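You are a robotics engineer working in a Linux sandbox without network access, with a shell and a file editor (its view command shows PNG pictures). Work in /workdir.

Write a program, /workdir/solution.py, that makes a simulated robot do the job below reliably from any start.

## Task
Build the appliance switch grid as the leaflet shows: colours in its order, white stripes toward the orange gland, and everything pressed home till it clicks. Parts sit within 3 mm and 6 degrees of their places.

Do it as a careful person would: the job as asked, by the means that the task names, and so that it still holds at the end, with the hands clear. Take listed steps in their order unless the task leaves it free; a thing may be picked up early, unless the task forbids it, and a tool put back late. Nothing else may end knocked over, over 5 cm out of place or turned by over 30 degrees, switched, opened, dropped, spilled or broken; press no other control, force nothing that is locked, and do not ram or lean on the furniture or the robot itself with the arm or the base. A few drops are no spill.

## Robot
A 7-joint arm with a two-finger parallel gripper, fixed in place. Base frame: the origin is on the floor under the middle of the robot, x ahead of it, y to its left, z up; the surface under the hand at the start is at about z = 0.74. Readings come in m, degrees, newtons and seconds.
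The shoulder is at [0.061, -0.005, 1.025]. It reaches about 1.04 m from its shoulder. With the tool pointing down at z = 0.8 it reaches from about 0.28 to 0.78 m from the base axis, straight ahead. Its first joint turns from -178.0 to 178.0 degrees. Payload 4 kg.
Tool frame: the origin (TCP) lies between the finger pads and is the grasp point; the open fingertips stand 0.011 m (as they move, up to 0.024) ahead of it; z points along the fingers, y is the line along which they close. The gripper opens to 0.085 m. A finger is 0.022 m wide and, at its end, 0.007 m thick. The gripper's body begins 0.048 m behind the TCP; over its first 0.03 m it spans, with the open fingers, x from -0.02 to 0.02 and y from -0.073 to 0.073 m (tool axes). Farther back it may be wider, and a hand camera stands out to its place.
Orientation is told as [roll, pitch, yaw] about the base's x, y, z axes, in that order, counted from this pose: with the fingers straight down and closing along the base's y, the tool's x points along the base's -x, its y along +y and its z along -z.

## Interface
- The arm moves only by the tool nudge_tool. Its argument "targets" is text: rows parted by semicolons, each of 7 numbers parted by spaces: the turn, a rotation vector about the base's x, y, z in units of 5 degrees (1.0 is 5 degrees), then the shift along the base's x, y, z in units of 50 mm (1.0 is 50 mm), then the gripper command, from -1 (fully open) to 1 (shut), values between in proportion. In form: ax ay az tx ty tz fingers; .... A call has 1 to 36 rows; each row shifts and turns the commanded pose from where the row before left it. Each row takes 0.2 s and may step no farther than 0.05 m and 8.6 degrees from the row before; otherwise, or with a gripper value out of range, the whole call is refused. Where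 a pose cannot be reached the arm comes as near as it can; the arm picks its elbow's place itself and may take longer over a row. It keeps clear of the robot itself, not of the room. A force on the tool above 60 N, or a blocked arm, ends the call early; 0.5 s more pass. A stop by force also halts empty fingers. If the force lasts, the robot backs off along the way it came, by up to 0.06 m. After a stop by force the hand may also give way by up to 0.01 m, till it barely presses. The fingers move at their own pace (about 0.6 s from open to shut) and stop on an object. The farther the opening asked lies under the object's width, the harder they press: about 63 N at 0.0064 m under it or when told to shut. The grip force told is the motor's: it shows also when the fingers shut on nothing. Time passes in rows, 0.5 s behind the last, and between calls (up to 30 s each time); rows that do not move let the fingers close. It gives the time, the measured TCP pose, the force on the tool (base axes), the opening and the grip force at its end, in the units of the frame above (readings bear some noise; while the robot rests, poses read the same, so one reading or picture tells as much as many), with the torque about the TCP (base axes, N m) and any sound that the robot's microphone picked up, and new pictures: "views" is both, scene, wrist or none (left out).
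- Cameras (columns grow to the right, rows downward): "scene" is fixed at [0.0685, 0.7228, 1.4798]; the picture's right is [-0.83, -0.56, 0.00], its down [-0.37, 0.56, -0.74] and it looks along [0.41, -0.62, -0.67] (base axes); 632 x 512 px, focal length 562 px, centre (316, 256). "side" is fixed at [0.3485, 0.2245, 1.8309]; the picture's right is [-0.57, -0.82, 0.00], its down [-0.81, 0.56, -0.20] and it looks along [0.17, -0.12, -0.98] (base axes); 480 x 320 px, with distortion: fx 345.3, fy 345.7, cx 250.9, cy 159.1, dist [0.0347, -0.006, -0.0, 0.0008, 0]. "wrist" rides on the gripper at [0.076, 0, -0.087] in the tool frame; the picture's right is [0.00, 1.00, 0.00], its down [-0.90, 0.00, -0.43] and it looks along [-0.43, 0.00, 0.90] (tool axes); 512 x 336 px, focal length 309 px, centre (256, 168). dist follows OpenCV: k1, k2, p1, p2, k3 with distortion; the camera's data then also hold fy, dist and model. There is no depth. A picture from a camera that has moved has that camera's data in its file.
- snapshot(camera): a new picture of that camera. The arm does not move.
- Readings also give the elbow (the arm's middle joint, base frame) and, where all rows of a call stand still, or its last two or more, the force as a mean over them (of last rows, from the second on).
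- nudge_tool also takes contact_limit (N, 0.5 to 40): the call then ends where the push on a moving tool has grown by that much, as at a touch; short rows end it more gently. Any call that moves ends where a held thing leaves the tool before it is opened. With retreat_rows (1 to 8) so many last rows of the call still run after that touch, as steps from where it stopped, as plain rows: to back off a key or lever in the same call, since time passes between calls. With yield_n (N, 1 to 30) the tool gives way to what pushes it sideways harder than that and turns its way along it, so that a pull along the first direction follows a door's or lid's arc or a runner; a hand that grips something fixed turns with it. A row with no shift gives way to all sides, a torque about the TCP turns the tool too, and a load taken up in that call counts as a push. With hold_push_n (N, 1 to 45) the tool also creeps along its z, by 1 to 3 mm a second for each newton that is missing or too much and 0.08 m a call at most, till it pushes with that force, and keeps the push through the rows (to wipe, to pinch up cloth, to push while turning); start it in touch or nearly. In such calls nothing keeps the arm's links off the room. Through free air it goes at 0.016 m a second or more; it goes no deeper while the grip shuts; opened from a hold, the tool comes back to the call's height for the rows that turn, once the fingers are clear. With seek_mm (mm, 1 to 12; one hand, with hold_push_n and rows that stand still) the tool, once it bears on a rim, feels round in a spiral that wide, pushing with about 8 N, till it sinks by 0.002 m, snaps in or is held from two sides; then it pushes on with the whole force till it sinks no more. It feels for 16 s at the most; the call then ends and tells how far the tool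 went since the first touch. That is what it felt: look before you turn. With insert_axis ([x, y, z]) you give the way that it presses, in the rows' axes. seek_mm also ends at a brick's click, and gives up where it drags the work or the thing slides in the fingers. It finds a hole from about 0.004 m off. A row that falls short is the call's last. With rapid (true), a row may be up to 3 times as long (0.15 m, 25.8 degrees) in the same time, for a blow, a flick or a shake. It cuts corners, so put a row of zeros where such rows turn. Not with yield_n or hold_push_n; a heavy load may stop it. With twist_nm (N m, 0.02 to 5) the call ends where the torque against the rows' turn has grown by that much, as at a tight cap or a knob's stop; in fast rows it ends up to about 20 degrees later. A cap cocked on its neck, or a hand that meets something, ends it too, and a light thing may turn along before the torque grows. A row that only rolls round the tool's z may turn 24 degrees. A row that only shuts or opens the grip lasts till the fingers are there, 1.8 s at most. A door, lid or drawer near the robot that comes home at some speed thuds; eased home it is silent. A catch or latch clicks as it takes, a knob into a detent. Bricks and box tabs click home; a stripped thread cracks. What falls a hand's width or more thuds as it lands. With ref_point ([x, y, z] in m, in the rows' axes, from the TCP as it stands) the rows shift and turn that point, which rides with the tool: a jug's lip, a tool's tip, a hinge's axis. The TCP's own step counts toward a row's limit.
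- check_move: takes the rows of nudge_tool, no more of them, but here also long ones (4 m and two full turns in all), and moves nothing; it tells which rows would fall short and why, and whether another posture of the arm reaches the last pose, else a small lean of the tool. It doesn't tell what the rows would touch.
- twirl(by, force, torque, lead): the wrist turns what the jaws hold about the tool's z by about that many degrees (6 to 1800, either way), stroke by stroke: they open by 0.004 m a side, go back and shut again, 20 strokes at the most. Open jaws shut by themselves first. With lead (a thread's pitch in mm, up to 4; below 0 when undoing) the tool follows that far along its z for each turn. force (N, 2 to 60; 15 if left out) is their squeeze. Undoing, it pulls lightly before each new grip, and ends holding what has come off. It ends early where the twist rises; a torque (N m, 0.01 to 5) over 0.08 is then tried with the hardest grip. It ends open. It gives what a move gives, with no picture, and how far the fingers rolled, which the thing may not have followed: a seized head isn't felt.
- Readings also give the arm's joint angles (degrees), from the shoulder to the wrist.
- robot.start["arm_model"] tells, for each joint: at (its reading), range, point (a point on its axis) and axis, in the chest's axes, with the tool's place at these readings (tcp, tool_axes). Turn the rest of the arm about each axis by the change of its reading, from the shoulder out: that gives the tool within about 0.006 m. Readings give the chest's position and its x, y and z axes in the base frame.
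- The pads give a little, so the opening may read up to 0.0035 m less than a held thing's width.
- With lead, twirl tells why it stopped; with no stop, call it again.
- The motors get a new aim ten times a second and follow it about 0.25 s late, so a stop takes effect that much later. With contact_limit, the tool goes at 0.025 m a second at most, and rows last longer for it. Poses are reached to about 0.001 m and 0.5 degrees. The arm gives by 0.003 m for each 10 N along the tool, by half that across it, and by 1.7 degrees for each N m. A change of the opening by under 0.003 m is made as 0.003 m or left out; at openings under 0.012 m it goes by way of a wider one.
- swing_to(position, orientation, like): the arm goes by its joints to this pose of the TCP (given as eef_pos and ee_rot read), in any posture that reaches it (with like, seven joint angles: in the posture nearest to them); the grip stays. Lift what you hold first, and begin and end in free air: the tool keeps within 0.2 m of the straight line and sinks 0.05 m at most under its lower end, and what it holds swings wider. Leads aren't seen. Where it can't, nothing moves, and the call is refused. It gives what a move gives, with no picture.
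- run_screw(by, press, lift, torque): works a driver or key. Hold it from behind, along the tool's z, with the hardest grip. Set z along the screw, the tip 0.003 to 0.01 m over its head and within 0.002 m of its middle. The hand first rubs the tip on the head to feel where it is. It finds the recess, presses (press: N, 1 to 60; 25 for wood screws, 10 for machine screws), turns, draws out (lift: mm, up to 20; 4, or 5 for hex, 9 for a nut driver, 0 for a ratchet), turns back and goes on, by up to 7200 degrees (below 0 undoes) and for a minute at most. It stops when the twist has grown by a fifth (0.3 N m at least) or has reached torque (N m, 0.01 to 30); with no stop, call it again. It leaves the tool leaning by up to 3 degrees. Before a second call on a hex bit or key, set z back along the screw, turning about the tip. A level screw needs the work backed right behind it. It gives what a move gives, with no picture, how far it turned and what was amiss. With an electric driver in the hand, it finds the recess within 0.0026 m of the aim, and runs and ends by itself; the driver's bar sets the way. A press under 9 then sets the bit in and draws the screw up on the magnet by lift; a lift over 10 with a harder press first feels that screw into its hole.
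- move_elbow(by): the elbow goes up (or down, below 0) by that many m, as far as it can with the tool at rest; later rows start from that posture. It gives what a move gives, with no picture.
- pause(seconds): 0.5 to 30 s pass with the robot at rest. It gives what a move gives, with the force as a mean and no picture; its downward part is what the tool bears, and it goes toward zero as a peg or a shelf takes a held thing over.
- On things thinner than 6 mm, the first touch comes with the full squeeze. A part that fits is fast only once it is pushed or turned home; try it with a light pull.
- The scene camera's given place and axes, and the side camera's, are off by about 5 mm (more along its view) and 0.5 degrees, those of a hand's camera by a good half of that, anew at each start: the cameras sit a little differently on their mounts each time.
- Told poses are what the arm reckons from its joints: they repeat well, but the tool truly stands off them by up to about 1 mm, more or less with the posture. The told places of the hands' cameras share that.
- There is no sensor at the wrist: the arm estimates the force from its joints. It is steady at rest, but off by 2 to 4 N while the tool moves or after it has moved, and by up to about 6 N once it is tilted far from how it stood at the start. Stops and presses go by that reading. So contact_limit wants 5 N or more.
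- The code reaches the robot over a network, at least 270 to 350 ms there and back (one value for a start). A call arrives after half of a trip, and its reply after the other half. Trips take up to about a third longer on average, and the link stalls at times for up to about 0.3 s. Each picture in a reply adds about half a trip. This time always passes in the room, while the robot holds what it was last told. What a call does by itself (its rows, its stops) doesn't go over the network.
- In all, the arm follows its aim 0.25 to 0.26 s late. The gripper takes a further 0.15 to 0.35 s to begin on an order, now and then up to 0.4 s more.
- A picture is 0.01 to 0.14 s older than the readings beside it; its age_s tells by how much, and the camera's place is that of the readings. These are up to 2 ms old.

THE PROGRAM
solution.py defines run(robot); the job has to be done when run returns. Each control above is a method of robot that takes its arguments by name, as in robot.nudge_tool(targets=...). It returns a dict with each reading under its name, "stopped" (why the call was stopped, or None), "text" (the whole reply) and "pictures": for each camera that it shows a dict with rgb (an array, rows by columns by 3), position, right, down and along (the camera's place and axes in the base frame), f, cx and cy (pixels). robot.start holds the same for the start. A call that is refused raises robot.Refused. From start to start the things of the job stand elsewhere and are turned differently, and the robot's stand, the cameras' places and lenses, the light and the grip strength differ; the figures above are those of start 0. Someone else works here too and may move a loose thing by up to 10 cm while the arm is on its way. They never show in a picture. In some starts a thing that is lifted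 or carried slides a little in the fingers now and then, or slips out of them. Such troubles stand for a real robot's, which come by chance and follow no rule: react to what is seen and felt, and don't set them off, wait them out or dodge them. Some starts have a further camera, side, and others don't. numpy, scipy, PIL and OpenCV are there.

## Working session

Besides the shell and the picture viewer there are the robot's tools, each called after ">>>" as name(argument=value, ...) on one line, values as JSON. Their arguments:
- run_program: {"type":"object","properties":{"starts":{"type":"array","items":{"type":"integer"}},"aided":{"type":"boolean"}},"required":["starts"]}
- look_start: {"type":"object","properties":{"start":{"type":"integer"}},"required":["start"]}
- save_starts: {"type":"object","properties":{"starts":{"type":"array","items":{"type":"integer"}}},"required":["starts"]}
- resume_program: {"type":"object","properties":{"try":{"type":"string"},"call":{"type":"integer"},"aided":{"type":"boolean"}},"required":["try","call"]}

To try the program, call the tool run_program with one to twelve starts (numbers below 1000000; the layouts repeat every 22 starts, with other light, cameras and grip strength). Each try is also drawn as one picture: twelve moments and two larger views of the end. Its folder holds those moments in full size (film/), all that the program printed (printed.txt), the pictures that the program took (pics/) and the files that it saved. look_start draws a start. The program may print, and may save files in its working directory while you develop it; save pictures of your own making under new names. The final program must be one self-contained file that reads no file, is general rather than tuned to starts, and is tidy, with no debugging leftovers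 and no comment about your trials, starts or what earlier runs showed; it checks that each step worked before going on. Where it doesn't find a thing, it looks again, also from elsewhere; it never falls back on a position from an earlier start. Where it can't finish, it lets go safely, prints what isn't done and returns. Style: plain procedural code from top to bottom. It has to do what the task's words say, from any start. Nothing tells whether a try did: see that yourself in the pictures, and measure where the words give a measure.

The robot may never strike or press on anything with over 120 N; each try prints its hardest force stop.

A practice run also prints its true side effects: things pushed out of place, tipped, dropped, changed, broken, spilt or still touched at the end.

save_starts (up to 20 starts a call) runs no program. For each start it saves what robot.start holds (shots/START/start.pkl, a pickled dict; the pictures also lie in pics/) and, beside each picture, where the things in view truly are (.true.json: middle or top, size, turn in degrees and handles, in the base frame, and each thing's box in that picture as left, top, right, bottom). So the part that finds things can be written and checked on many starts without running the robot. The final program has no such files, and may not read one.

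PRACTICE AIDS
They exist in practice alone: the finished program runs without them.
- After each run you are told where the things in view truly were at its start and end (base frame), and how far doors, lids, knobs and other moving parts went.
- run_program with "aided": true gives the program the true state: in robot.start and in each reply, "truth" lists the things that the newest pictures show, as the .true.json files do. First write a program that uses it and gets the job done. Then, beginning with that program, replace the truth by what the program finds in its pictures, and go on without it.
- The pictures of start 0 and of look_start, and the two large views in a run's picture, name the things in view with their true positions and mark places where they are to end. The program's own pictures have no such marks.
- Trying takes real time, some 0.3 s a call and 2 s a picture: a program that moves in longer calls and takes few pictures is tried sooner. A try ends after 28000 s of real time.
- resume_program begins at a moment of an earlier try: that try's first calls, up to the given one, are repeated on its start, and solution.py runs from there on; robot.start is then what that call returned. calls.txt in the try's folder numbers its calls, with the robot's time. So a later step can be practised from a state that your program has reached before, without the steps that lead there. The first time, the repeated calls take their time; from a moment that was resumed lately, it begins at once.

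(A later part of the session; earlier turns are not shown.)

```bash
cd /workdir && cat solution.py | sed -n 520,1000p
```

```text
def middle(thing):
    return apply(thing.T, S.shapes[thing.kind].middle)


def range_of(view, thing):
    return norm(middle(thing) - view.T[:3, 3])


def in_picture(view, points, border=3):
    pixels, (height, width) = project(view, points), view.fingers.shape
    inside = (pixels > border).all(1) & (pixels < (width - 1 - border, height - 1 - border)).all(1)
    return inside & (sample(view.fingers, pixels[None])[0] == 0)


# ---------------------------------------------------------------- colours, measured against the bench's wood

def ramp(x, zero, one):
    return np.clip((x - zero) / (one - zero), 0, 1)


def tints(rgb):
    """Redness, blueness and lightness, as logarithms."""
    logs = np.log(rgb + 4)
    return np.stack([logs[..., 0] - logs[..., 1], logs[..., 2] - logs[..., 1], logs[..., 1]], axis=-1)


def colours(view):
    """For each colour's name, how surely each pixel has it."""
    if view.colours is None:
        tint = tints(cv2.GaussianBlur(view.rgb, (0, 0), 0.7)) - S.wood
        wood = (np.abs(tint) < (0.07, 0.09, 0.9)).all(2) & (view.fingers == 0)
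        if wood.mean() > 0.1:
            tint -= np.median(tint[wood], axis=0)
        u, v, light = tint.transpose(2, 0, 1)
        weight = cv2.blur(cv2.blur(wood.astype("f4"), (61, 61)), (61, 61))
        light = light - cv2.blur(cv2.blur((wood * light).astype("f4"), (61, 61)), (61, 61)) / (weight + 0.01)
        c = dict(green=ramp(-u - v, 0.1, 0.3) * ramp(-u, 0.12, 0.25),
                 blue=ramp(v - u, 0.56, 0.72) * ramp(v, 0.15, 0.3), red=ramp(u, 0.3, 0.5) * ramp(v, -0.6, -0.4),
                 yellow=ramp(-v, 0.25, 0.4) * ramp(u, 0.45, 0.3) * ramp(u, -0.25, -0.1),
                 orange=ramp(u, 0.3, 0.5) * ramp(-v, 0.35, 0.55))
        plain = 1 - np.max(list(c.values()), axis=0)
        c["black"] = plain * np.maximum(ramp(light, -0.6, -0.9), ramp(v, 0.06, 0.14) * ramp(light, -0.15, -0.35))
        c["white"] = plain * ramp(v, 0.04, 0.11) * ramp(light, -1.0, -0.7)
        c["grey"] = plain * np.maximum(ramp(v, 0.06, 0.14), c["black"]) * ramp(light, 0.2, 0.0)
        c["brown"] = plain * ramp(u - v, 0.06, 0.16) * ramp(light, -0.15, -0.35)
        c["mixed"] = np.max([c["white"], c["black"], c["brown"], c["orange"]], axis=0)
        c["wood"] = plain - np.max([c["white"], c["black"], c["brown"]], axis=0)
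        view.colours, view.light = {name: value.astype("f4") for name, value in c.items()}, light
        places = on_level(view, np.dstack(np.meshgrid(*map(np.arange, light.shape[::-1]))), S.bench + 0.01)
        depth = (places - view.T[:3, 3]) @ view.T[:3, 2]
        view.pixel_area = (depth / view.f) ** 2 * (norm(places - S.shoulder, axis=2) < 1.2)
    return view.colours


def rack_top(view):
    """The pixels that show the plain top of the fuse rack."""
    top = silhouette(view, [block((-78, 78), (-12.5, 12.5), (9.5,)) * MM], S.rack.T)
    holes = silhouette(view, [lathe((4.5, 9.5), at=(x, 0)) * MM for x in SLOTS], S.rack.T)
    return (top > holes) & ~covered(view, [t for t in S.things if t.kind == "fuse" and t.fixed], 0.001)


def likeness(view, kind, colour):
    """How surely each pixel may show such a part. A fuse, with its metal ends, is whatever is not wood."""
    if kind != "fuse":
        return colours(view)[colour]
    odd, top = 1 - colours(view)["wood"], rack_top(view)
    if top.any():
        tint = tints(cv2.GaussianBlur(view.rgb, (0, 0), 0.7))[top]
        odd[top] = ramp(norm((tint - np.median(tint, axis=0)) * (2.5, 2.5, 1), axis=1), 0.2, 0.4)
    return odd


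# ---------------------------------------------------------------- fitting a shape's edges

def blocked(shape, eye, points):
    """Which of the points the shape hides from the eye; all in the shape's frame."""
    height = shape.planes[:, :3] @ eye + shape.planes[:, 3] + 0.04 * MM
    slope = (points - eye) @ shape.planes[:, :3].T
    slope[np.abs(slope) < 1e-12] = 1e-12
    crossing = -height / slope
    enters = np.maximum.reduceat(np.where(slope < 0, crossing, 0), shape.first, axis=1)
    leaves = np.minimum.reduceat(np.where(slope > 0, crossing, 1), shape.first, axis=1)
    return (enters < leaves).any(axis=1)


def hidden_by(things, eye, points):
    hidden = np.zeros(len(points), bool)
    rays = (points - eye) / norm(points - eye, axis=1, keepdims=True)
    for thing in things:
        shape, back = S.shapes[thing.kind], inv(thing.T)
        near = norm(np.cross(rays, middle(thing) - eye), axis=1) < shape.radius
        if near.any():
            hidden[near] |= blocked(shape, apply(back, eye), apply(back, points[near]))
    return hidden


def outline(view, shape, T, around):
    """Points on the shape's edges that show in the view, and the edges' directions."""
    eye = apply(inv(T), view.T[:3, 3])
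    one, two = (((eye - shape.points) * n).sum(1) > 0 for n in (shape.n1, shape.n2))
    k = np.flatnonzero(np.where(shape.sharp, one | two, one ^ two) & in_picture(view, apply(T, shape.points)))
    k = k[~blocked(shape, eye, shape.points[k])]
    k = k[~hidden_by(around, view.T[:3, 3], apply(T, shape.points[k]))]
    return apply(T, shape.points[k]), shape.along[k] @ T[:3, :3].T


def match_edges(view, points, along, reach):
    """Look across each edge point for the picture's edge.

    Gives the offset in pixels, a weight, and how the offset changes per metre that the point moves.
    """
    pixels = project(view, points)
    tangent = project(view, points + 0.1 * MM * along) - pixels
    tangent /= norm(tangent, axis=1, keepdims=True) + 1e-12
    normal = tangent[:, ::-1] * (-1, 1)
    steps = np.arange(-reach - 1, reach + 1.01, 0.5)
    across = pixels[:, None] + steps[:, None] * normal[:, None]
    profile = sum(sample(view.rgb, across + side * tangent[:, None]) for side in (-1, 0, 1)) / 3
    contrast = norm(profile[:, 2:] - profile[:, :-2], axis=2) / (profile[:, 1:-1].mean(2) + 40) * 100
    before, at, after = contrast[:, :-2], contrast[:, 1:-1], contrast[:, 2:]
    merit = (at >= before) * (at > after) * np.sqrt(at) * np.exp(-(steps[2:-2] / reach) ** 2)
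    best = np.arange(len(points)), merit.argmax(1)
    bend = np.minimum(before[best] - 2 * at[best] + after[best], -1e-6)
    offset = steps[2:-2][best[1]] + np.clip(0.25 * (before[best] - after[best]) / bend, -0.25, 0.25)
    depth = (points - view.T[:3, 3]) @ view.T[:3, 2]
    slope = np.c_[normal * view.f, -(normal * (pixels - view.centre)).sum(1)] / depth[:, None] @ view.T[:3, :3].T
    return offset, ramp(at[best], 1.5, 7.5) * (merit[best] > 0), slope


def motion_rows(slope, levers, axes=np.eye(3)):
    """Change of the offsets per millimetre along, and per degree about, the axes."""
    return np.c_[slope @ axes * MM, np.cross(levers, slope) @ axes * np.radians(1)]


def robust_step(rows, offset, weight, reach, spread, so_far):
    """One least-squares step that plays down stray edges and keeps within the spread allowed."""
    step, free = np.zeros(len(spread)), np.asarray(spread) > 0
    A, prior = rows[:, free], 1 / np.asarray(spread, float)[free] ** 2
    for scale in (reach / 1.5, reach / 3, reach / 4):
        w = weight / (1 + ((offset - rows @ step) / scale) ** 2)
        step[free] = np.linalg.solve(A.T * w @ A + np.diag(prior), A.T @ (w * offset) - prior * so_far[free])
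    return step


def fit(shape, T, views, around=(), spread=(10, 10, 0, 0, 0, 20), reaches=(4, 3, 2, 1.5), axes=np.eye(3)):
    """Move the shape onto its edges in the views. Gives its pose and the share of its edges found."""
    so_far, support = np.zeros(6), 0
    for reach in reaches:
        pivot, found = apply(T, shape.middle), []
        for view in views:
            points, along = outline(view, shape, T, around)
            if len(points) > 4:
                found.append((points, *match_edges(view, points, along, reach)))
        if not found:
            return T, 0
        points, offset, weight, slope = (np.concatenate(column) for column in zip(*found))
        rows = motion_rows(slope, points - pivot, axes)
        step = robust_step(rows, offset, weight, reach, spread, so_far)
        so_far += step
        R = turn(axes @ step[3:])
        T = pose(R, pivot - R @ pivot + axes @ step[:3] * MM) @ T
        support = (weight * np.exp(-(offset - rows @ step) ** 2)).mean()
    return T, support


# ---------------------------------------------------------------- finding things on the bench

SWITCH_COLOURS = ("green", "blue", "yellow", "red")
KIT = [("plate", "white", 1), ("frame", "grey", 2), *[("switch", colour, 1) for colour in SWITCH_COLOURS],
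       ("holder", "white", 4), ("cap", "black", 4)]
BENCH_GRID = np.mgrid[0:1.2:0.02, -1:1:0.02, 0:1][..., 0].transpose(1, 2, 0)


def resting(kind, R, height=0.0):
    """The pose of a thing that rests, turned by R, with its middle over the origin."""
    shape = S.shapes[kind]
    return pose(R, -R @ shape.middle * (1, 1, 0) + (S.bench + height - (shape.corners @ R[2]).min()) * Z)


def resting_poses(kind):
    """The ways in which a kind can rest: (pose over the bench, headings that differ, handicap)."""
    module = [(turn(Y, -85), 0, 360, 0), (np.eye(3), 0, 180, 0), (turn(X, 180), 0, 180, 0.1),
              (turn(X, 80), 0, 360, 0.1)]
    rests = dict(switch=module, holder=module, leaflet=[(turn(X, 60), 0, 360, 0)],
                 plate=[(np.eye(3), 0.0248, 180, 0), (np.eye(3), 0, 180, 0.05)],
                 cap=[(np.eye(3), 0, 1, 0), (turn(X, 90), 0, 180, 0.05)],
                 fuse=[(turn(X, 90), 0, 180, 0), (np.eye(3), 0, 1, 0.05)]).get(kind, [(np.eye(3), 0, 180, 0)])
    return [(resting(kind, R, height), period, handicap) for R, height, period, handicap in rests]


def slide_outline(view, evidence, shape, poses):
    """Slide the shape's silhouette, at each pose, over the evidence. Gives (score, pose) for each."""
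    centre = apply(poses[0], shape.middle)
    pixel = project(view, centre)
    scale = min(1.5, 30 * norm(centre - view.T[:3, 3]) / (view.f * shape.radius))
    smooth = cv2.GaussianBlur(evidence, (0, 0), 0.4 / scale)
    window = cv2.warpAffine(smooth, np.c_[scale * np.eye(2), 60 - scale * pixel], (121, 121))
    results = []
    for T in poses:
        inner = fill((81, 81), [(project(view, apply(T, solid)) - pixel) * scale + 40 for solid in shape.solids])
        ring = grown(inner, 3) - inner
        template = (inner / max(inner.sum(), 1) - ring / max(ring.sum(), 1)).astype("f4") / 2
        _, score, _, at = cv2.minMaxLoc(cv2.matchTemplate(window, template, cv2.TM_CCORR))
        results.append((score, moved(T, on_level(view, pixel + np.subtract(at, 20) / scale, centre[2]) - centre)))
    return results


def agreement(view, thing, unknown):
    """Shares of the thing's silhouette that show and that have its colour, and of its rim that have not."""
    shape, colour = S.shapes[thing.kind], likeness(view, thing.kind, thing.colour)
    inner = silhouette(view, shape.solids, thing.T)
    ring = grown(inner, max(2, int(0.1 * shape.radius * view.f / range_of(view, thing)))) > inner
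    inside, ring = (inner > 0) & ~unknown, ring & ~unknown
    if inside.sum() < 10 or ring.sum() < 10:
        return 0, 0, 0
    whole = in_picture(view, apply(thing.T, shape.points), 0).mean()
    return min(whole, inside.sum() / inner.sum()), colour[inside].mean(), 1 - colour[ring].mean()


def covered(view, things, margin=0.0):
    """The pixels that the fingers or these things take up."""
    mask = view.fingers.copy()
    for thing in things:
        shape = S.shapes[thing.kind]
        if in_picture(view, apply(thing.T, shape.points), -20).any():
            slack = margin * (3 if thing.kind in ("leaflet", "foot") else 1) * view.f / range_of(view, thing)
            solids = [shape.corners] if thing.kind == "plate" else shape.solids  # its windows can pass for parts
            mask |= grown(silhouette(view, solids, thing.T), int(min(slack, 12)))
    return mask > 0


def recognise(view, kind, colour, pixel, unknown, around):
    """The pose of a thing of this kind near the pixel that best explains the picture."""
    shape = S.shapes[kind]
    evidence = (2 * likeness(view, kind, colour) - 1) * ~unknown
    guesses = []
    for rest, period, handicap in resting_poses(kind):
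        height = apply(rest, shape.middle)[2]
        place = on_level(view, pixel, height)
        for step in (30, 10, 5) if shape.radius > 0.06 else (30, 10):
            poses = [pose(turn(Z, yaw), place * (1, 1, 0)) @ rest for yaw in range(0, period, step)]
            results = slide_outline(view, evidence, shape, poses)
            scores = np.array([score for score, _ in results])
            place = apply(results[scores.argmax()][1], shape.middle)
            if scores.max() < 0.2:
                break
        peaks = np.flatnonzero((scores >= np.roll(scores, 1)) & (scores >= np.roll(scores, -1)))
        guesses += [(scores[k] - handicap, handicap, results[k][1]) for k in peaks]
    guesses.sort(key=lambda guess: -guess[0])
    best = None
    for score, handicap, T in guesses[:5]:
        if score > max(0.25, guesses[0][0] - 0.15):
            thing = SimpleNamespace(kind=kind, colour=colour, fixed=False, tumbled=False)
            blur = max(4, round(0.06 * shape.radius * view.f / norm(T[:3, 3] - view.T[:3, 3])))
            thing.T, thing.support = fit(shape, T, [view], around, reaches=(blur, blur, blur // 2 + 1, 2, 1.5))
            thing.shown, thing.filled, thing.framed = agreement(view, thing, unknown)
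            thing.merit = thing.filled + thing.framed - 1 + thing.support - handicap
            thing.range = range_of(view, thing) / max(thing.shown, 0.1) ** 2
            if best is None or thing.merit > best.merit:
                best = thing
    return best


def on_bench(view, thing, unknown):
    """Whether the thing is within reach and has wood around it."""
    inner = silhouette(view, S.shapes[thing.kind].solids, thing.T)
    ring = (grown(inner, 14) > grown(inner, 4)) & ~unknown
    return norm(middle(thing) - S.shoulder) < 1.2 and ring.any() and colours(view)["wood"][ring].mean() > 0.4


def believable(view, thing, unknown):
    shown = 0.15 if thing.kind == "leaflet" else 0.6
    merit = dict(cap=1.4, holder=1.35, fuse=1.25).get(thing.kind, 1.05)
    if thing.kind == "fuse":
        return thing.shown > shown and thing.merit > merit and on_bench(view, thing, unknown)
    if thing.shown < shown or thing.filled < 0.6 or thing.merit < merit or not on_bench(view, thing, unknown):
        return False
    light = view.light[(silhouette(view, S.shapes[thing.kind].solids, thing.T) > 0) & ~unknown]
    if thing.kind == "cap":
        return np.percentile(light, 15) < -0.45
    return thing.kind not in ("holder", "plate") or np.percentile(light, 80) > -0.15


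def spot(view, kind, colour, known):
    """Things of a kind and colour that show in the view, besides the known ones."""
    shape, found = S.shapes[kind], []
    unknown = covered(view, known, 0.002)
    left = (likeness(view, kind, colour) > 0.5) & ~unknown
    least_area = 0.35 * np.sort(np.ptp(shape.corners, axis=0))[1] * shape.radius
    for _ in range(10):
        count, labels, _, centres = cv2.connectedComponentsWithStats(left.astype("u1"))
        areas = np.bincount(labels.ravel(), (left * view.pixel_area).ravel(), count)
        areas[areas > 16 * shape.radius ** 2] = 0
        k = areas.argmax()
        if areas[k] < least_area:
            break
        thing = recognise(view, kind, colour, centres[k], unknown, known + found)
        if thing and believable(view, thing, unknown):
            found.append(thing)
            unknown |= covered(view, [thing], 0.002)
            left &= ~unknown
        else:
            left &= labels != k
    return found


@functools.cache
def twins(kind):
    """The turns after which a kind's shape is the same."""
    turns = [pose(turn(Z, yaw)) for yaw in range(0, 360, 15 if kind in ROUND else 180)]
    if kind == "fuse":
        turns += [pose(turn(X, 180), 2 * S.shapes[kind].middle) @ T for T in turns]
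    return turns


def twin_nearest(kind, T, other):
    return min((T @ twin for twin in twins(kind)), key=lambda twin: norm(turn_between(twin, other)))


def is_known(thing):
    return any(thing is other for other in S.things)


def forget(thing):
    S.things = [other for other in S.things if other is not thing]


def take_in(view, wanted=None, spared=None):
    """Bring what is known of the loose parts up to date with the view."""
    if S.load is not None:
        S.load.T = view.hand @ S.load.held
    for kind, colour, _ in KIT:
        doubtful = {}
        for thing in others(spared):
            if (thing.kind, thing.colour) == (kind, colour) and not thing.fixed and not thing.tumbled:
                shown, filled, _ = agreement(view, thing, covered(view, [t for t in S.things if t is not thing]))
                closer = range_of(view, thing) < 0.7 * thing.range * shown ** 2
                if shown > 0.5 and (closer or filled < 0.65 or thing is wanted):
                    doubtful[id(thing)] = thing, filled
        for new in spot(view, kind, colour, [t for t in S.things if id(t) not in doubtful]):
            new.view = view
            same = [t for t in others(spared) if (t.kind, t.colour) == (kind, colour) and not t.fixed
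                    and norm(middle(t) - middle(new)) < 0.008 + 0.5 * S.shapes[kind].radius]
            if same:
                new.T = twin_nearest(kind, new.T, same[0].T)
                vars(same[0]).update(vars(new))
                doubtful.pop(id(same[0]), None)
            else:
                S.things.append(new)
        for thing, filled in doubtful.values():
            if filled < 0.45 or thing is wanted:
                forget(thing)
    for plate in [t for t in others() if t.kind == "plate" and not t.fixed]:
        for thing in others(plate, spared):  # bits of the white plate can pass for holders
            if thing.kind == "holder" and not thing.fixed and np.abs(apply(inv(plate.T), middle(thing))).max() < 0.075:
                forget(thing)
    wood = sample(colours(view)["wood"], project(view, BENCH_GRID + S.bench * Z)) > 0.5
    S.bare |= wood & in_picture(view, (BENCH_GRID + S.bench * Z).reshape(-1, 3)).reshape(wood.shape)


# ---------------------------------------------------------------- looking around

def camera_pose(target, distance, bearing, slant):
    """The hand's pose from which the camera looks at the target, slanting toward the bearing."""
    R = turn(Z, bearing + 180) @ turn(Y, slant + angle(S.mount[:3, 2], Z)) @ TOOL_DOWN
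    return pose(R, target - R @ (S.mount[:3, 3] + distance * S.mount[:3, 2]))


def can_look_from(H, target, ignored=None):
    room, height = hand_room(H, FULL_OPENING, others())
    eye = apply(H, S.mount[:3, 3])
    return (spare_reach(H) > 4 and room > 0.02 and height > 0.045
            and not hidden_by(others(ignored), eye, target[None])[0])


def viewpoints(target, distance, ignored=None, slants=(-10, 10, -25, 25, 35)):
    """Poses from which to look at the target, the best first. The last ones aim short of it, to reach far things."""
    outward = heading(target - S.shoulder)
    for farther, higher, short in ((0, 0, 0), (0.06, 0, 0), (0, 0.08, 0), (0.02, 0, 0.06), (0.07, 0, 0.1), (0.15, 0, 0.14)):
        for side in (0, 40, -40, 80, -80):
            for slant in slants:
                aim = target + higher * Z - short * turn(Z, outward + side) @ X
                H = camera_pose(aim, distance + farther, outward + side, slant)
                if can_look_from(H, target + higher * Z, ignored):
                    yield H
                    break


def view_from(H):
    """Take a picture from this pose of the empty hand; None if it cannot get there."""
    if not travel(H):
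        return None
    if opening() < FULL_OPENING - 0.003:
        set_opening(FULL_OPENING)
    raise_elbow()
    return take_view()


def view_of(target, distance, ignored=None, skip=0, **options):
    """A picture of the target, from the best place or, with skip, from another one."""
    places = list(itertools.islice(viewpoints(target, distance, ignored, **options), skip + 2))
    for H in places[skip:] + places[:skip]:
        view = view_from(H)
        if view is not None:
            return view
    raise Stuck("there is no place to look from")


def sweep(height, shift=0):
    """Pictures of the bench, in two arcs around the robot."""
    near = [(0.47, bearing, -5) for bearing in (-30, 5, 40)]
    far = [(0.76, bearing, 12) for bearing in (52, 34, 16, -2, -20, -38)]
    for radius, bearing, slant in near + far:
        target = S.shoulder * (1, 1, 0) + radius * turn(Z, bearing + shift) @ X + S.bench * Z
        H = camera_pose(target, height, bearing + shift, slant)
        view = view_from(H) if hand_room(H, FULL_OPENING, others())[0] > 0.02 else None
        if view is not None:
            yield view


def fixture(kind, colour, T):
    S.things.append(SimpleNamespace(kind=kind, colour=colour, T=T, fixed=True, tumbled=False))
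    return S.things[-1]


def locate(kind, colour, views):
    """Find a thing that stays where it is; look again from other places if the views lack it."""
    for shift in (9, -9, None):
        found = [thing for view in views for thing in spot(view, kind, colour, S.things)]
        if found:
            best = max(found, key=lambda thing: thing.merit + 0.3 * thing.shown)
            return fixture(kind, colour, fit(S.shapes[kind], best.T, views, S.things, reaches=(6, 4, 3))[0])
        if shift is not None:
            views = list(sweep(0.5, shift))
    raise Stuck(f"the {kind} is not to be seen")


def turn_to_gland(box, views):
    """Of the box's four likely headings, take the one that puts the gland on the orange."""
    gland = S.shapes["box"].solids[2]
    headings = [box.T @ pose(turn(Z, yaw)) for yaw in range(0, 360, 90)]
    orange = [sum((colours(view)["orange"] * silhouette(view, [gland], T)).sum() for view in views) for T in headings]
    if max(orange) < 30 or sorted(orange)[-2] > 0.5 * max(orange):
        raise Stuck("the box's gland is not to be seen")
    box.T = headings[int(np.argmax(orange))]


def calibrate(box, views):
    """Fit the box, the bench's height and the camera's seat on the hand to views from several sides."""
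    shape, so_far = S.shapes["box"], np.zeros(12 + 3 * len(views))
    spread = [5, 5, 0.7, 0, 0, 3] + [3, 3, 3, 0.4, 0.4, 0.4] + [0.3] * 3 * len(views)
    for reach in (10, 8, 6, 4, 3, 2, 1.5, 1.5):
        pivot, found = box.T[:3, 3], []
        for k, view in enumerate(views):
            points, along = outline(view, shape, box.T, others(box))
            offset, weight, slope = match_edges(view, points, along, reach)
            arm_error = np.zeros((len(points), 3 * len(views)))
            arm_error[:, 3 * k:3 * k + 3] = slope * MM
            camera = -motion_rows(slope, points - view.T[:3, 3], view.T[:3, :3])
            found.append((np.c_[motion_rows(slope, points - pivot), camera, arm_error], offset, weight))
        rows, offset, weight = (np.concatenate(column) for column in zip(*found))
        step = robust_step(rows, offset, weight, reach, spread, so_far)
        so_far[:12] += step[:12]
        box.T = moved(box.T, step[:3] * MM, step[3:6])
        S.camera_fix = S.camera_fix @ pose(turn(step[9:12]), step[6:9] * MM)
        for view in views:
            place_view(view)
    S.bench = box.T[2, 3]
    return np.average(np.abs(offset - rows @ step) < 0.7, weights=weight)


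def from_edge():
    """How far each cell of the bench's grid lies inside its edge."""
    _, labels, stats, _ = cv2.connectedComponentsWithStats(cv2.morphologyEx(S.bare.astype("u1"), cv2.MORPH_OPEN, None))
    top = np.argwhere(labels == 1 + stats[1:, cv2.CC_STAT_AREA].argmax())[:, ::-1]
    return cv2.distanceTransform(fill(S.bare.shape, [top]), cv2.DIST_L2, 3) * 0.02


def well_on_bench(point):
```

```bash
cd /workdir && cat solution.py | sed -n 1000,1480p
```

```text
def well_on_bench(point):
    return norm((BENCH_GRID[from_edge() > 0.03] - point)[:, :2], axis=1).min() < 0.02


def free_spots(radius, things, near):
    """Bare places of this radius on the bench at a handy distance; roomy ones near the given point come first."""
    awkward = np.abs(norm((BENCH_GRID - S.shoulder)[..., :2], axis=2) - 0.52)
    bare = (cv2.distanceTransform(S.bare.astype("u1"), cv2.DIST_L2, 3) * 0.02 > radius + 0.015) & (awkward < 0.13)
    cells = BENCH_GRID[bare] + S.bench * Z
    room = np.min([distance_to(S.shapes[t.kind], apply(inv(t.T), cells + 0.005 * Z)) for t in things], axis=0)
    merit = (np.minimum(room - radius, 0.06) - 0.15 * awkward[bare] + 0.25 * np.minimum(from_edge()[bare], 0.27)
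             - 0.08 * norm(cells - near, axis=1) - 0.02 * norm(cells - S.box.T[:3, 3], axis=1))
    spots = []
    for k in np.argsort(-merit):
        if room[k] > radius + 0.012 and all(norm(cells[k] - other) > 0.05 for other in spots):
            spots.append(cells[k])
    return spots[:20]


def calibrate_fingers():
    """Find where the fingers stand against the camera: sideways by sight, lengthwise by touching the bench."""
    set_opening(0.03)
    spots = free_spots(0.04, S.things, S.aim[:3, 3])
    if not spots:
        raise Stuck("there is no free place on the bench")
    H = pose(turn(Z, heading(spots[0] - S.shoulder) + 180) @ TOOL_DOWN, spots[0] + tip_ahead(0.03) * Z)
    if not travel(moved(H, 0.012 * Z)):
        raise Stuck("the bench is out of reach")
    view = take_view()
    view.fingers[:] = 0
    seen, _ = fit(make_shape(finger_pads(view.gap), 1), view.hand, [view], (), (0.15, 1, 0.15, 0, 0, 0), axes=H[:3, :3])
    heights = []
    for _ in range(3):
        follow([moved(H, -0.005 * Z)], 0.003, contact_limit=6)
        heights.append(hand()[2, 3] - tip_ahead(opening()) - S.bench)
        follow([moved(H, 0.008 * Z)])
    S.hand_offset = pose(p=(0, (inv(view.hand) @ seen)[1, 3], np.clip(np.mean(heights), -0.003, 0.003)))
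    S.aim = S.aim @ S.hand_offset


def study_box(box, far_views):
    target = apply(box.T, 0.035 * Z)
    outward, views = heading(target - S.shoulder), []
    for side, slant, distance in ((0, -5, 0.33), (0, 25, 0.24), (0, -35, 0.24), (70, -25, 0.22), (70, 15, 0.26),
                                  (130, -25, 0.26), (-70, -25, 0.22), (-70, 15, 0.26), (-130, -25, 0.26)):
        H = camera_pose(target, distance, outward + side, slant)
        view = view_from(H) if can_look_from(H, target, box) else None
        if view is not None:
            views.append(view)
    turn_to_gland(box, views + far_views)
    for _ in range(6 if len(views) > 3 else 0):
        before = S.camera_fix
        if calibrate(box, views) > 0.5 and norm((S.camera_fix - before)[:3, 3]) < 0.0005:
            return views
    raise Stuck("the box could not be measured")


def colour_order(view, leaflet):
    """The switches' colours in the leaflet's plan view, left to right with the gland on top."""
    grid = np.mgrid[0:0.21:MM, 0.005:0.1:MM, 0:1][..., 0].transpose(1, 2, 0)
    pixels, places = project(view, apply(leaflet.T, grid)), {}
    for colour in SWITCH_COLOURS:
        mask = (sample(colours(view)[colour], pixels) > 0.5).astype("u1")
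        mask = cv2.morphologyEx(mask, cv2.MORPH_CLOSE, np.ones((2, 2)))
        count, _, stats, centres = cv2.connectedComponentsWithStats(cv2.erode(mask, np.ones((2, 2))))
        places[colour] = [centres[k][::-1] for k in range(1, count) if stats[k, cv2.CC_STAT_AREA] > 3]
    warm = sample(np.maximum(colours(view)["orange"], colours(view)["red"]), pixels) > 0.5
    for row in itertools.product(*places.values()):
        row = np.array(row)
        gaps = np.diff(np.sort(row[:, 0]))
        if np.ptp(row[:, 1]) < 3 and 5 < gaps.min() and np.ptp(gaps) < 3:
            off = np.argwhere(warm) - row.mean(0)
            gland = off[(np.abs(off[:, 0]) < gaps.mean()) & (np.abs(off[:, 1]) > gaps.mean()), 1]
            if len(gland) > 5:
                return [SWITCH_COLOURS[k] for k in np.argsort(row[:, 0] * np.sign(np.median(gland)))]
    return None


def read_leaflet(leaflet):
    for skip in range(4):
        view = view_of(apply(leaflet.T, (0.1, 0.05, 0.002)), 0.26, skip=skip, slants=(25, 15, 35, 5))
        take_in(view)
        order = colour_order(view, leaflet)
        if order:
            return order
    raise Stuck("the leaflet's colour order could not be read")


def read_rack(rack):
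    """Find the fuses that stand in the rack, and tell their colours by how red they are."""
    shape, readings = S.shapes["fuse"], []
    for skip in range(8):
        view = view_of(apply(rack.T, 0.015 * Z), 0.19, rack, skip, slants=(35, -35, 25, -25))
        rack.T, _ = fit(S.shapes["rack"], rack.T, [view], others(rack))
        take_in(view)
        fuses, redness = [], []
        for x in SLOTS:
            T, support = fit(shape, rack.T @ pose(p=x * MM * X), [view], others(), (0.3, 0.3, 0, 0, 0, 0), (2, 1.5))
            facing = pose(turn(Z, heading((view.T - T)[:3, 3])), T[:3, 3])
            body = apply(facing, block((3,), (-1, 0, 1), range(12, 17)) * MM)
            if support > 0.4 and in_picture(view, body).all() and not hidden_by(others(), view.T[:3, 3], body).any():
                fuses.append(T)
                redness.append(tints(sample(view.rgb, project(view, body)[None])[0].mean(0))[0] - S.wood[0])
        if len(fuses) == 4:
            readings.append(redness)
            redness = np.mean(readings, axis=0)
            if np.diff(np.sort(redness))[::2].min() > 0.24 / np.sqrt(len(readings)):
                for k, name in zip(np.argsort(redness), ("black", "brown", "brown", "red")):
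                    fixture("fuse", name, fuses[k]).slot = inv(rack.T) @ fuses[k]
                return
    raise Stuck("the fuses in the rack could not be told apart")


def survey():
    """Learn where everything is. Gives the switches' colours in the leaflet's order."""
    views = list(sweep(0.46))
    bench = [tints(view.rgb)[:200].reshape(-1, 3) for view in views]
    S.wood = np.median(np.vstack(bench), axis=0)
    box = locate("box", "mixed", views)
    leaflet = locate("leaflet", "white", views)
    close_views = study_box(box, views)
    for view in views:
        place_view(view)
    leaflet.T, _ = fit(S.shapes["leaflet"], leaflet.T, views, others(leaflet))
    fixture("foot", "grey", leaflet.T @ pose(turn(X, -60)))
    S.box, S.assembly, S.rack = box, [box], locate("rack", "brown", views)
    plates = [plate for view in views for plate in spot(view, "plate", "white", S.things)]
    for plate in sorted(plates, key=lambda plate: -plate.merit)[:1]:
        if plate.T[2, 3] > S.bench + 0.01:
            fixture("stand", "brown", moved(plate.T, (S.bench - plate.T[2, 3]) * Z))
    for view in views + close_views:
        take_in(view)
    order = read_leaflet(leaflet)
    calibrate_fingers()
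    read_rack(S.rack)
    return order


# ---------------------------------------------------------------- looking at a part, and for one

def loose(kind, colour):
    """The parts of this sort that are still to be fitted, in the order in which to take them."""
    found = [t for t in S.things if (t.kind, t.colour) == (kind, colour) and not hasattr(t, "site")]
    return sorted(found, key=lambda t: (not t.tumbled, not hasattr(t, "held"), norm(middle(t) - S.shoulder)))


def clutter(view, kind, colour, margin, spared=None):
    """The pixels taken up by known things that can pass for such a part."""
    dark = ["black", "grey", "brown"]
    shows = dict(leaflet=[colour], foot=[colour], box=dark, frame=dark, rack=dark, stand=dark, plate=dark, cap=dark,
                 fuse=["white", *dark])
    if kind == "fuse":
        return covered(view, others(spared), margin) & ~rack_top(view)
    return covered(view, [t for t in others(spared) if colour in (t.colour, *shows.get(t.kind, ()))], margin)


def views_around(target, distance):
    """Pictures of the target from three sides."""
    poses = [H for slant in (-10, -30, 10) for H in itertools.islice(viewpoints(target, distance, slants=(slant,)), 5)]
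    chosen = poses[:1]
    while 0 < len(chosen) < min(3, len(poses)):
        chosen.append(max(poses, key=lambda H: min(angle((H @ S.mount)[:3, 2], (C @ S.mount)[:3, 2]) for C in chosen)))
    return [view for view in map(view_from, chosen) if view is not None]


def cut_out(view, evidence, point, radius):
    """A small picture of the evidence around the point, with its own camera data."""
    scale = 22 * norm(point - view.T[:3, 3]) / (view.f * radius)
    corner = 40 - scale * project(view, point)
    smooth = cv2.GaussianBlur(evidence, (0, 0), 0.5 / scale)
    return SimpleNamespace(T=view.T, f=view.f * scale, centre=view.centre * scale + corner,
                           rgb=cv2.warpAffine(smooth, np.c_[scale * np.eye(2), corner], (81, 81)))


def settle(thing, views):
    """A round part that seems nearly to stand or to lie flat does so exactly."""
    shape, lean = S.shapes[thing.kind], angle(thing.T[:3, 2], Z)
    off = 90 * round(lean / 90) - lean
    if abs(off) < 9:
        R = turn(turn(Z, heading(thing.T[:3, 2])) @ Y, off) @ thing.T[:3, :3]
        T = pose(R, middle(thing) - R @ shape.middle)
        points = apply(T, shape.points)
        rooms = points[:, 2].min() - S.bench, room_around(points, 0, S.things)
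        drop = next((room for room in rooms if abs(room) < 0.0035), 0)
        thing.T, _ = fit(shape, moved(T, -drop * Z), views, S.things, (2, 2, 0, 0, 0, 4))


def tumbled_pose(kind, colour, point, leeway, views):
    """The part within the leeway of the point, in whatever pose best explains the views."""
    shape, rng = S.shapes[kind], np.random.default_rng(0)
    unknown = [clutter(view, kind, colour, 0.001) for view in views]
    evidence = [((2 * likeness(view, kind, colour) - 1) * ~mask).astype("f4") for view, mask in zip(views, unknown)]
    grid = (point * (1, 1, 0) + S.bench * Z
            + np.mgrid[-0.04:0.041:0.003, -0.04:0.041:0.003, 0.003:0.1:0.003].reshape(3, -1).T)
    blurs = [0.4 * shape.radius * view.f / norm(point - view.T[:3, 3]) for view in views]
    votes = sum(np.sqrt(sample(cv2.GaussianBlur(e.clip(0), (0, 0), blur), project(view, grid)[None])[0])
                for view, e, blur in zip(views, evidence, blurs))
    point = grid[np.argmax(votes * (1 - (norm((grid - point)[:, :2], axis=1) / leeway) ** 2))]
    cuts = [cut_out(view, e, point, shape.radius) for view, e in zip(views, evidence)]

    def rated(R, centre):
        T = pose(R, centre - R @ shape.middle)
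        return sum(cut.rgb[silhouette(cut, shape.solids, T) > 0].sum() for cut in cuts), R, centre

    flat = [recognise(view, kind, colour, project(view, point), mask, S.things) for view, mask in zip(views, unknown)]
    starts, best = [thing.T for thing in flat if thing], None
    guesses = sorted((rated(R, point) for R in Rotation.random(400, rng).as_matrix()), key=lambda guess: -guess[0])
    for guess in guesses[:24]:
        for size in np.geomspace(1, 0.1, 120):
            spin, shift = rng.normal(size=(2, 3)) * size
            trial = rated(turn(spin, 12) @ guess[1], guess[2] + shift * 0.08 * shape.radius)
            guess = trial if trial[0] > guess[0] else guess
        starts.append(pose(guess[1], guess[2] - guess[1] @ shape.middle))
    for T in starts:
        thing = SimpleNamespace(kind=kind, colour=colour, fixed=False, tumbled=True, view=views[-1], range=np.inf)
        thing.T, thing.support = fit(shape, T, views, S.things, (3, 3, 3, 8, 8, 8), (6, 5, 4, 3, 2, 1.5))
        _, filled, framed = np.mean([agreement(view, thing, mask) for view, mask in zip(views, unknown)], axis=0)
        points = apply(thing.T, shape.points)
        room = min(room_around(points, 0, S.things), points[:, 2].min() - S.bench)
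        if kind == "fuse" and room_around(points, 0, [S.rack]) < 0:  # it may stick in one of the holes
            room = 0
        thing.merit = filled + framed - 1 + thing.support - 0.5 * ramp(abs(room), 0.0015, 0.01)
        if best is None or thing.merit > best.merit:
            best = thing
    if kind in ROUND:
        settle(best, views)
    return best


def cocked_poses(kind, colour, point, views):
    """Poses in which a module or a cap may stick aslant on an open seat near the point, rated mainly by its edges."""
    shape, rng = S.shapes[kind], np.random.default_rng(0)
    takes = {"switch": MODULES, "holder": MODULES, "cap": ["cap"]}.get(kind, ())
    places = [place for place in S.places if place.kind in takes and apart(place.T, pose(p=point)) < 0.035]
    for place, k in itertools.product(places, range(150)):
        R = place.T[:3, :3] @ turn(rng.normal(size=3) * (25 * (k % 3 != 0), 30 * (k % 3 != 1), 0))
        shift = rng.uniform(0.3, 1) * Z + rng.uniform(0, 0.6) * R[:, 2] * (1, 1, 0)
        start = pose(R, middle(place) + ENTRY[kind] * shift - R @ shape.middle)
        thing = SimpleNamespace(kind=kind, colour=colour, fixed=False, tumbled=True, view=views[-1], range=np.inf)
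        thing.T, thing.merit = fit(shape, start, views, S.things, (3, 3, 3, 8, 8, 4), (7, 6, 5, 4, 3, 2, 1.5))
        if thing.merit > 0.5 and room_around(apply(thing.T, shape.points), 0, others(place.site)) > -0.002:
            thing.merit += 0.5 * np.mean([agreement(view, thing, view.fingers > 0)[1] for view in views])
            yield thing


def study(kind, colour, point, least_merit):
    """Look from several sides at a part that may lean or lie on something. Gives the part, or None."""
    views = views_around(point + 0.01 * Z, 0.17 + 1.2 * S.shapes[kind].radius)
    if len(views) < 2:
        return None
    things = [tumbled_pose(kind, colour, point, leeway, views) for leeway in (0.015, 0.07)]
    things += cocked_poses(kind, colour, point, views)
    return max((thing for thing in things if thing.merit > least_merit), key=lambda thing: thing.merit, default=None)


def strays(view, kind, colour):
    """Where the view shows patches of the part's colour and size that no known thing explains."""
    shape, points = S.shapes[kind], []
    left = (likeness(view, kind, colour) > 0.5) & ~clutter(view, kind, colour, 0.003)
    count, labels, _, centres = cv2.connectedComponentsWithStats(left.astype("u1"))
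    areas = np.bincount(labels.ravel(), (left * view.pixel_area).ravel(), count)
    least_area = 0.35 * np.sort(np.ptp(shape.corners, axis=0))[1] * shape.radius
    for k in np.argsort(-areas)[:5]:
        if least_area < areas[k] < 6 * shape.radius ** 2:
            high, low = (on_level(view, centres[k], S.bench + height) for height in (0.065, 0.015))
            points.append(high if over_box(pose(p=high), -0.015) else low)
    return [point for point in points if well_on_bench(point)]


def views_over(points):
    """Pictures from over these points, and then of the whole bench."""
    done = []
    for point in points:
        target = point * (1, 1, 0) + (S.bench + 0.09) * Z
        if all(norm(target - other) > 0.08 for other in done):
            done.append(target)
            for H in itertools.islice(viewpoints(target, 0.22), 1):
                view = view_from(H)
                if view is not None:
                    yield view
    for height, shift in ((0.36, 0), (0.36, 9), (0.46, -9)):
        yield from sweep(height, shift)


def search(kind, colour, points):
    """Look for a missing part, first at these points. Tells whether it was found."""
    known, studied = len(loose(kind, colour)), []
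    for view in views_over(points):
        take_in(view)
        if len(loose(kind, colour)) > known:
            return True
        likely = [middle(t) for t in spot(view, kind, colour, S.things)] if kind == "fuse" else []
        likely += strays(view, kind, colour)[:2 if len(studied) < 10 else 0]
        likely += [p * (1, 1, 0) + (S.bench + 0.065) * Z for p in points[:1] if over_box(pose(p=p), -0.015)]
        for point in likely:
            if all(norm(point - other) > 0.02 for other in studied):
                studied.append(point)
                expected = any(norm((point - other)[:2]) < 0.07 for other in points)
                thing = study(kind, colour, point, 1.03 if expected else 1.17)
                if thing is not None:
                    S.things.append(thing)
                    return True
    return False


def stands_in_rack(fuse, view):
    S.rack.T, _ = fit(S.shapes["rack"], S.rack.T, [view], others(S.rack), (2, 2, 0, 0, 0, 1))
    slot = S.rack.T @ fuse.slot
    fuse.T, support = fit(S.shapes["fuse"], slot, [view], others(fuse), (0.3, 0.3, 0, 0, 0, 0), (2, 1.5))
    fuse.view = view
    return support > 0.58


def hollowness(view, centre, facing):
    """How much the middle of a cap's end differs in lightness from its rim, as a logarithm."""
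    R = Rotation.align_vectors([facing], [Z])[0].as_matrix()
    inner, rim = (tints(sample(view.rgb, project(view, centre + lathe(*rings) @ R.T * MM)[None])[0].mean(0))[2]
                  for rings in (((0.8, 0), (1.6, 0), (2.2, 0)), ((5.5, 0), (6.3, 0))))
    return abs(inner - rim)


def find_open_end(cap):
    """Look at one end of the cap, and turn its pose end for end if the opening is at the other one."""
    places = []
    for end, side, slant in itertools.product((1, -1), range(-180, 180, 20), (-50, -35, -10, 15)):
        centre = middle(cap) + end * 0.0077 * cap.T[:3, 2]
        H = camera_pose(centre, 0.17, heading(centre - S.shoulder) + side, slant)
        places.append((angle(end * cap.T[:3, 2], -(H @ S.mount)[:3, 2]) + abs(side) / 20, end, centre, H))
    for aslant, end, centre, H in sorted(places, key=lambda place: place[0]):
        view = view_from(H) if aslant < 70 and can_look_from(H, centre, cap) else None
        if view is not None:
            T, _ = fit(S.shapes["cap"], cap.T, [view], others(cap), (2, 2, 0, 0, 0, 4))
            hollow = hollowness(view, centre + (T - cap.T)[:3, 3], end * T[:3, 2])
            if (hollow > 0.4) == (end > 0):
                cap.T = cap.T @ pose(turn(X, 180), 2 * S.shapes["cap"].middle)
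            return


def look_at(thing):
    """Check from close by how the loose thing lies. Tells whether it is still there."""
    if thing.tumbled:
        return True
    if thing.fixed:
        return any(stands_in_rack(thing, view_of(middle(thing), 0.19, S.rack, skip, slants=(-25, 25, -35, 35)))
                   for skip in (0, 1))
    for skip in (0, 1) if thing.kind != "fuse" else ():
        view = view_of(middle(thing), 0.17 + 1.2 * S.shapes[thing.kind].radius, thing, skip)
        take_in(view, wanted=thing)
        if not is_known(thing):
            if agreement(view, thing, covered(view, S.things))[1] < 0.45:
                return False
            break
        if thing.view is view and thing.merit > 1.4:
            return True
    seen = is_known(thing) and thing.kind != "fuse"
    forget(thing)
    closer = study(thing.kind, thing.colour, middle(thing), max(1.1, thing.merit) if seen else 1.03)
    if closer is not None:
        vars(thing).update(vars(closer))
    S.things = [t for t in S.things if norm(middle(t) - middle(thing)) > 0.015 or t.kind != thing.kind] + [thing]
    return seen or closer is not None


# ---------------------------------------------------------------- choosing a grip and a place to go with it

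def stand_up_grip(kind):
    """About the grip, in a lying part's frame, with which it can be stood up."""
    return pose(turn(Y, 65) @ TOOL_DOWN, (0.026, 0, 0.026) if kind in ROUND else (0.0135, 0, 0.0225))


def make_hold(kind, axis, centre, width, play, lowest=-50, final=False, skews=(0,)):
    """A pair of faces to grip. In the plane between the fingers: where the pads bear, and what is in their way.

    Far out, the hand cannot line up with every part; gripped askew, the part swings into line as the jaws shut.
    """
    shape, centre, width = S.shapes[kind], np.multiply(centre, MM), width * MM
    plane = np.array([v for v in (Z, X, Y) if v @ axis == 0])
    grid = centre + np.mgrid[-40:40.1:0.5, -40:40.1:0.5].reshape(2, -1).T * MM @ plane

    def solid(distance):
        return [distance_to(shape, grid + side * distance * axis) < 0.1 * MM for side in (-1, 1)]

    in_way = grid[:, 2] < lowest * MM
    for distance in np.arange(width / 2 + 0.6 * MM, width / 2 + (play / 2 + 7) * MM, 2 * MM):
        in_way |= np.any(solid(distance), axis=0)
    return SimpleNamespace(axis=axis, centre=centre, plane=plane, width=width, gap=width + play * MM, final=final,
                           skews=skews, grid=grid, in_way=in_way,
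                           face=grid[np.all(solid(width / 2 - 0.4 * MM), axis=0) & ~in_way])


def make_holds():
    """Frames and the plate are gripped through two windows, modules by the neck. Final holds suit the fitting."""
    holds = dict(frame=[make_hold("frame", X, (0, 0, 5), 61.2, 11, 1, True),
                        make_hold("frame", Y, (0, 0, 5), 54, 12, 1)],
                 plate=[make_hold("plate", X, (0, y, 14.5), 61.2, 10, lowest, lowest > 10)
                        for y in (-30, 30) for lowest in (11.5, 4)],
                 fuse=[make_hold("fuse", Y, (0, 0, 20), 6.4, 10, 15.5, True),
                       make_hold("fuse", Y, (0, 0, 16), 6.4, 10, 2), make_hold("fuse", Z, (0, 0, 12.65), 25.3, 10),
                       make_hold("fuse", Y, (0, 0, 23), 6.4, 6, 17)],
                 cap=[make_hold("cap", Y, (0, 0, 9), 16.6, 12, 2.5, True), make_hold("cap", Y, (0, 0, 7), 16.6, 12),
                      make_hold("cap", Z, (0, 0, 7.7), 15.4, 10)])
    for kind in MODULES:
        holds[kind] = [make_hold(kind, Y, (0, 0, 8), 26, 12, final=True), make_hold(kind, Y, (0, 0, -11), 42, 12),
                       make_hold(kind, X, (0, 0, -8), 21.5, 12)]
    for kind, z, width in (("frame", 5, 54), ("switch", -13, 42), ("holder", -13, 42)):
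        holds[kind].append(make_hold(kind, Y, (0, 0, z), width, 30, skews=(-27, -18, -9, 9, 18, 27)))
    holds["holder"].append(make_hold("holder", Z, (0, 0, -5.25), 37.5, 12))
    holds["switch"] += [make_hold("switch", Z, (0, y, -10.5), 27, 12) for y in (-18, 18)]  # beside the rocker
    return holds


def place_pads(hold, R, obstacles):
    """Poses of the hand, in the part's frame and turned by R, that lay the pads on the faces; each with that area.

    The first lays them on best. The second stays farther back, for when something is in the way.
    """
    shifts = np.arange(-9, 9.1)[:, None] * MM

    def depth_to_touch(points, margin):
        x, _, z = ((points - hold.centre) @ R).T
        return z - margin + np.interp((np.abs(x - shifts) - margin) / MM, (8, 10.1, 11, 11.1), (0, 0.9, 3, 1000)) * MM

    face = depth_to_touch(hold.face[::3], 0)
    depth = np.minimum(depth_to_touch(obstacles, MM).min(1), 0.012)
    area = 0.75 * (face < depth[:, None]).sum(1)
    k = np.argmax(area * (1 - np.abs(shifts[:, 0]) / 0.04))
    return [(pose(R, hold.centre + R @ (shifts[k, 0], 0, deep - tip_ahead(hold.width))), 0.75 * (face[k] < deep).sum())
            for deep in (depth[k], depth[k] - 0.004)]


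def backed(H, distance):
    return moved(H, -distance * H[:3, 2])


def tilt(H):
    return angle(H[:3, 2], -Z)


def strain(H, gap, things):
    """How awkward it is to come to H along the fingers and to rise from it; infinite if it cannot be done."""
    spare = spare_reach(H, backed(H, APPROACH), moved(H, 0.05 * Z))
    if spare < 2:
        return np.inf
    room, height = np.min([hand_room(backed(H, back), gap, things) for back in (0, 0.015, 0.03, APPROACH)], axis=0)
    if room < 1.5 * MM or height < 0.8 * MM:
        return np.inf
    return (tilt(H) / 45) ** 2 + 2 * ramp(spare, 20, 2) + 2 * ramp(room, 0.008, 0.001)


def obstacles_for(hold, T, support):
    """Points between the fingers' planes that the pads must not pass: of the part at T, the bench and its support."""
    lowest = apply(T, hold.grid)[:, 2] - abs(T[2, :3] @ hold.axis) * (hold.gap / 2 + 0.007)
    in_way = (hold.in_way | (lowest < S.bench + MM)).reshape(161, 161).astype("u1")
    coarse = hold.grid.reshape(161, 161, 3)[::2, ::2].reshape(-1, 3)
    for thing, side, distance in itertools.product(support, (-1, 1), (hold.width / 2, hold.gap / 2 + 0.007)):
        room = distance_to(S.shapes[thing.kind], apply(inv(thing.T) @ T, coarse + side * distance * hold.axis))
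        in_way |= cv2.resize(room.reshape(81, 81), (161, 161)) < 0.8 * MM
    return hold.grid[(in_way > cv2.erode(in_way, None)).ravel()]


def suits_fitting(kind, hold, G):
    return hold.final and tilt(G) < (31 if kind == "fuse" else 4)


def twins_at_rest(kind, rest):
    """The turns that let a part on its side lie on another side of the same shape."""
    return [T for T in twins(kind) if T[2, 2] > 0] if rest[2, 2] < 0.9 else [np.eye(4)]


def leans_for(kind, hold, rest):
    """The hand's turns on the hold with which the part can then rest so, or with no rest, be fitted.

    Each comes with the hand's tilt at that time, and with what is then in the way of the pads.
    """
    rests = [rest @ twin for twin in twins_at_rest(kind, rest)] if rest is not None else []
    obstacles, leans = functools.cache(lambda k: obstacles_for(hold, rests[k], [])), []
    for lean in range(0, 360, 5):
        z = turn(hold.axis, lean) @ -hold.plane[0]
        R = np.c_[np.cross(hold.axis, z), hold.axis, z]
        tilts = [tilt(T @ pose(R)) for T in rests]
        if not rests and suits_fitting(kind, hold, pose(R)):
```

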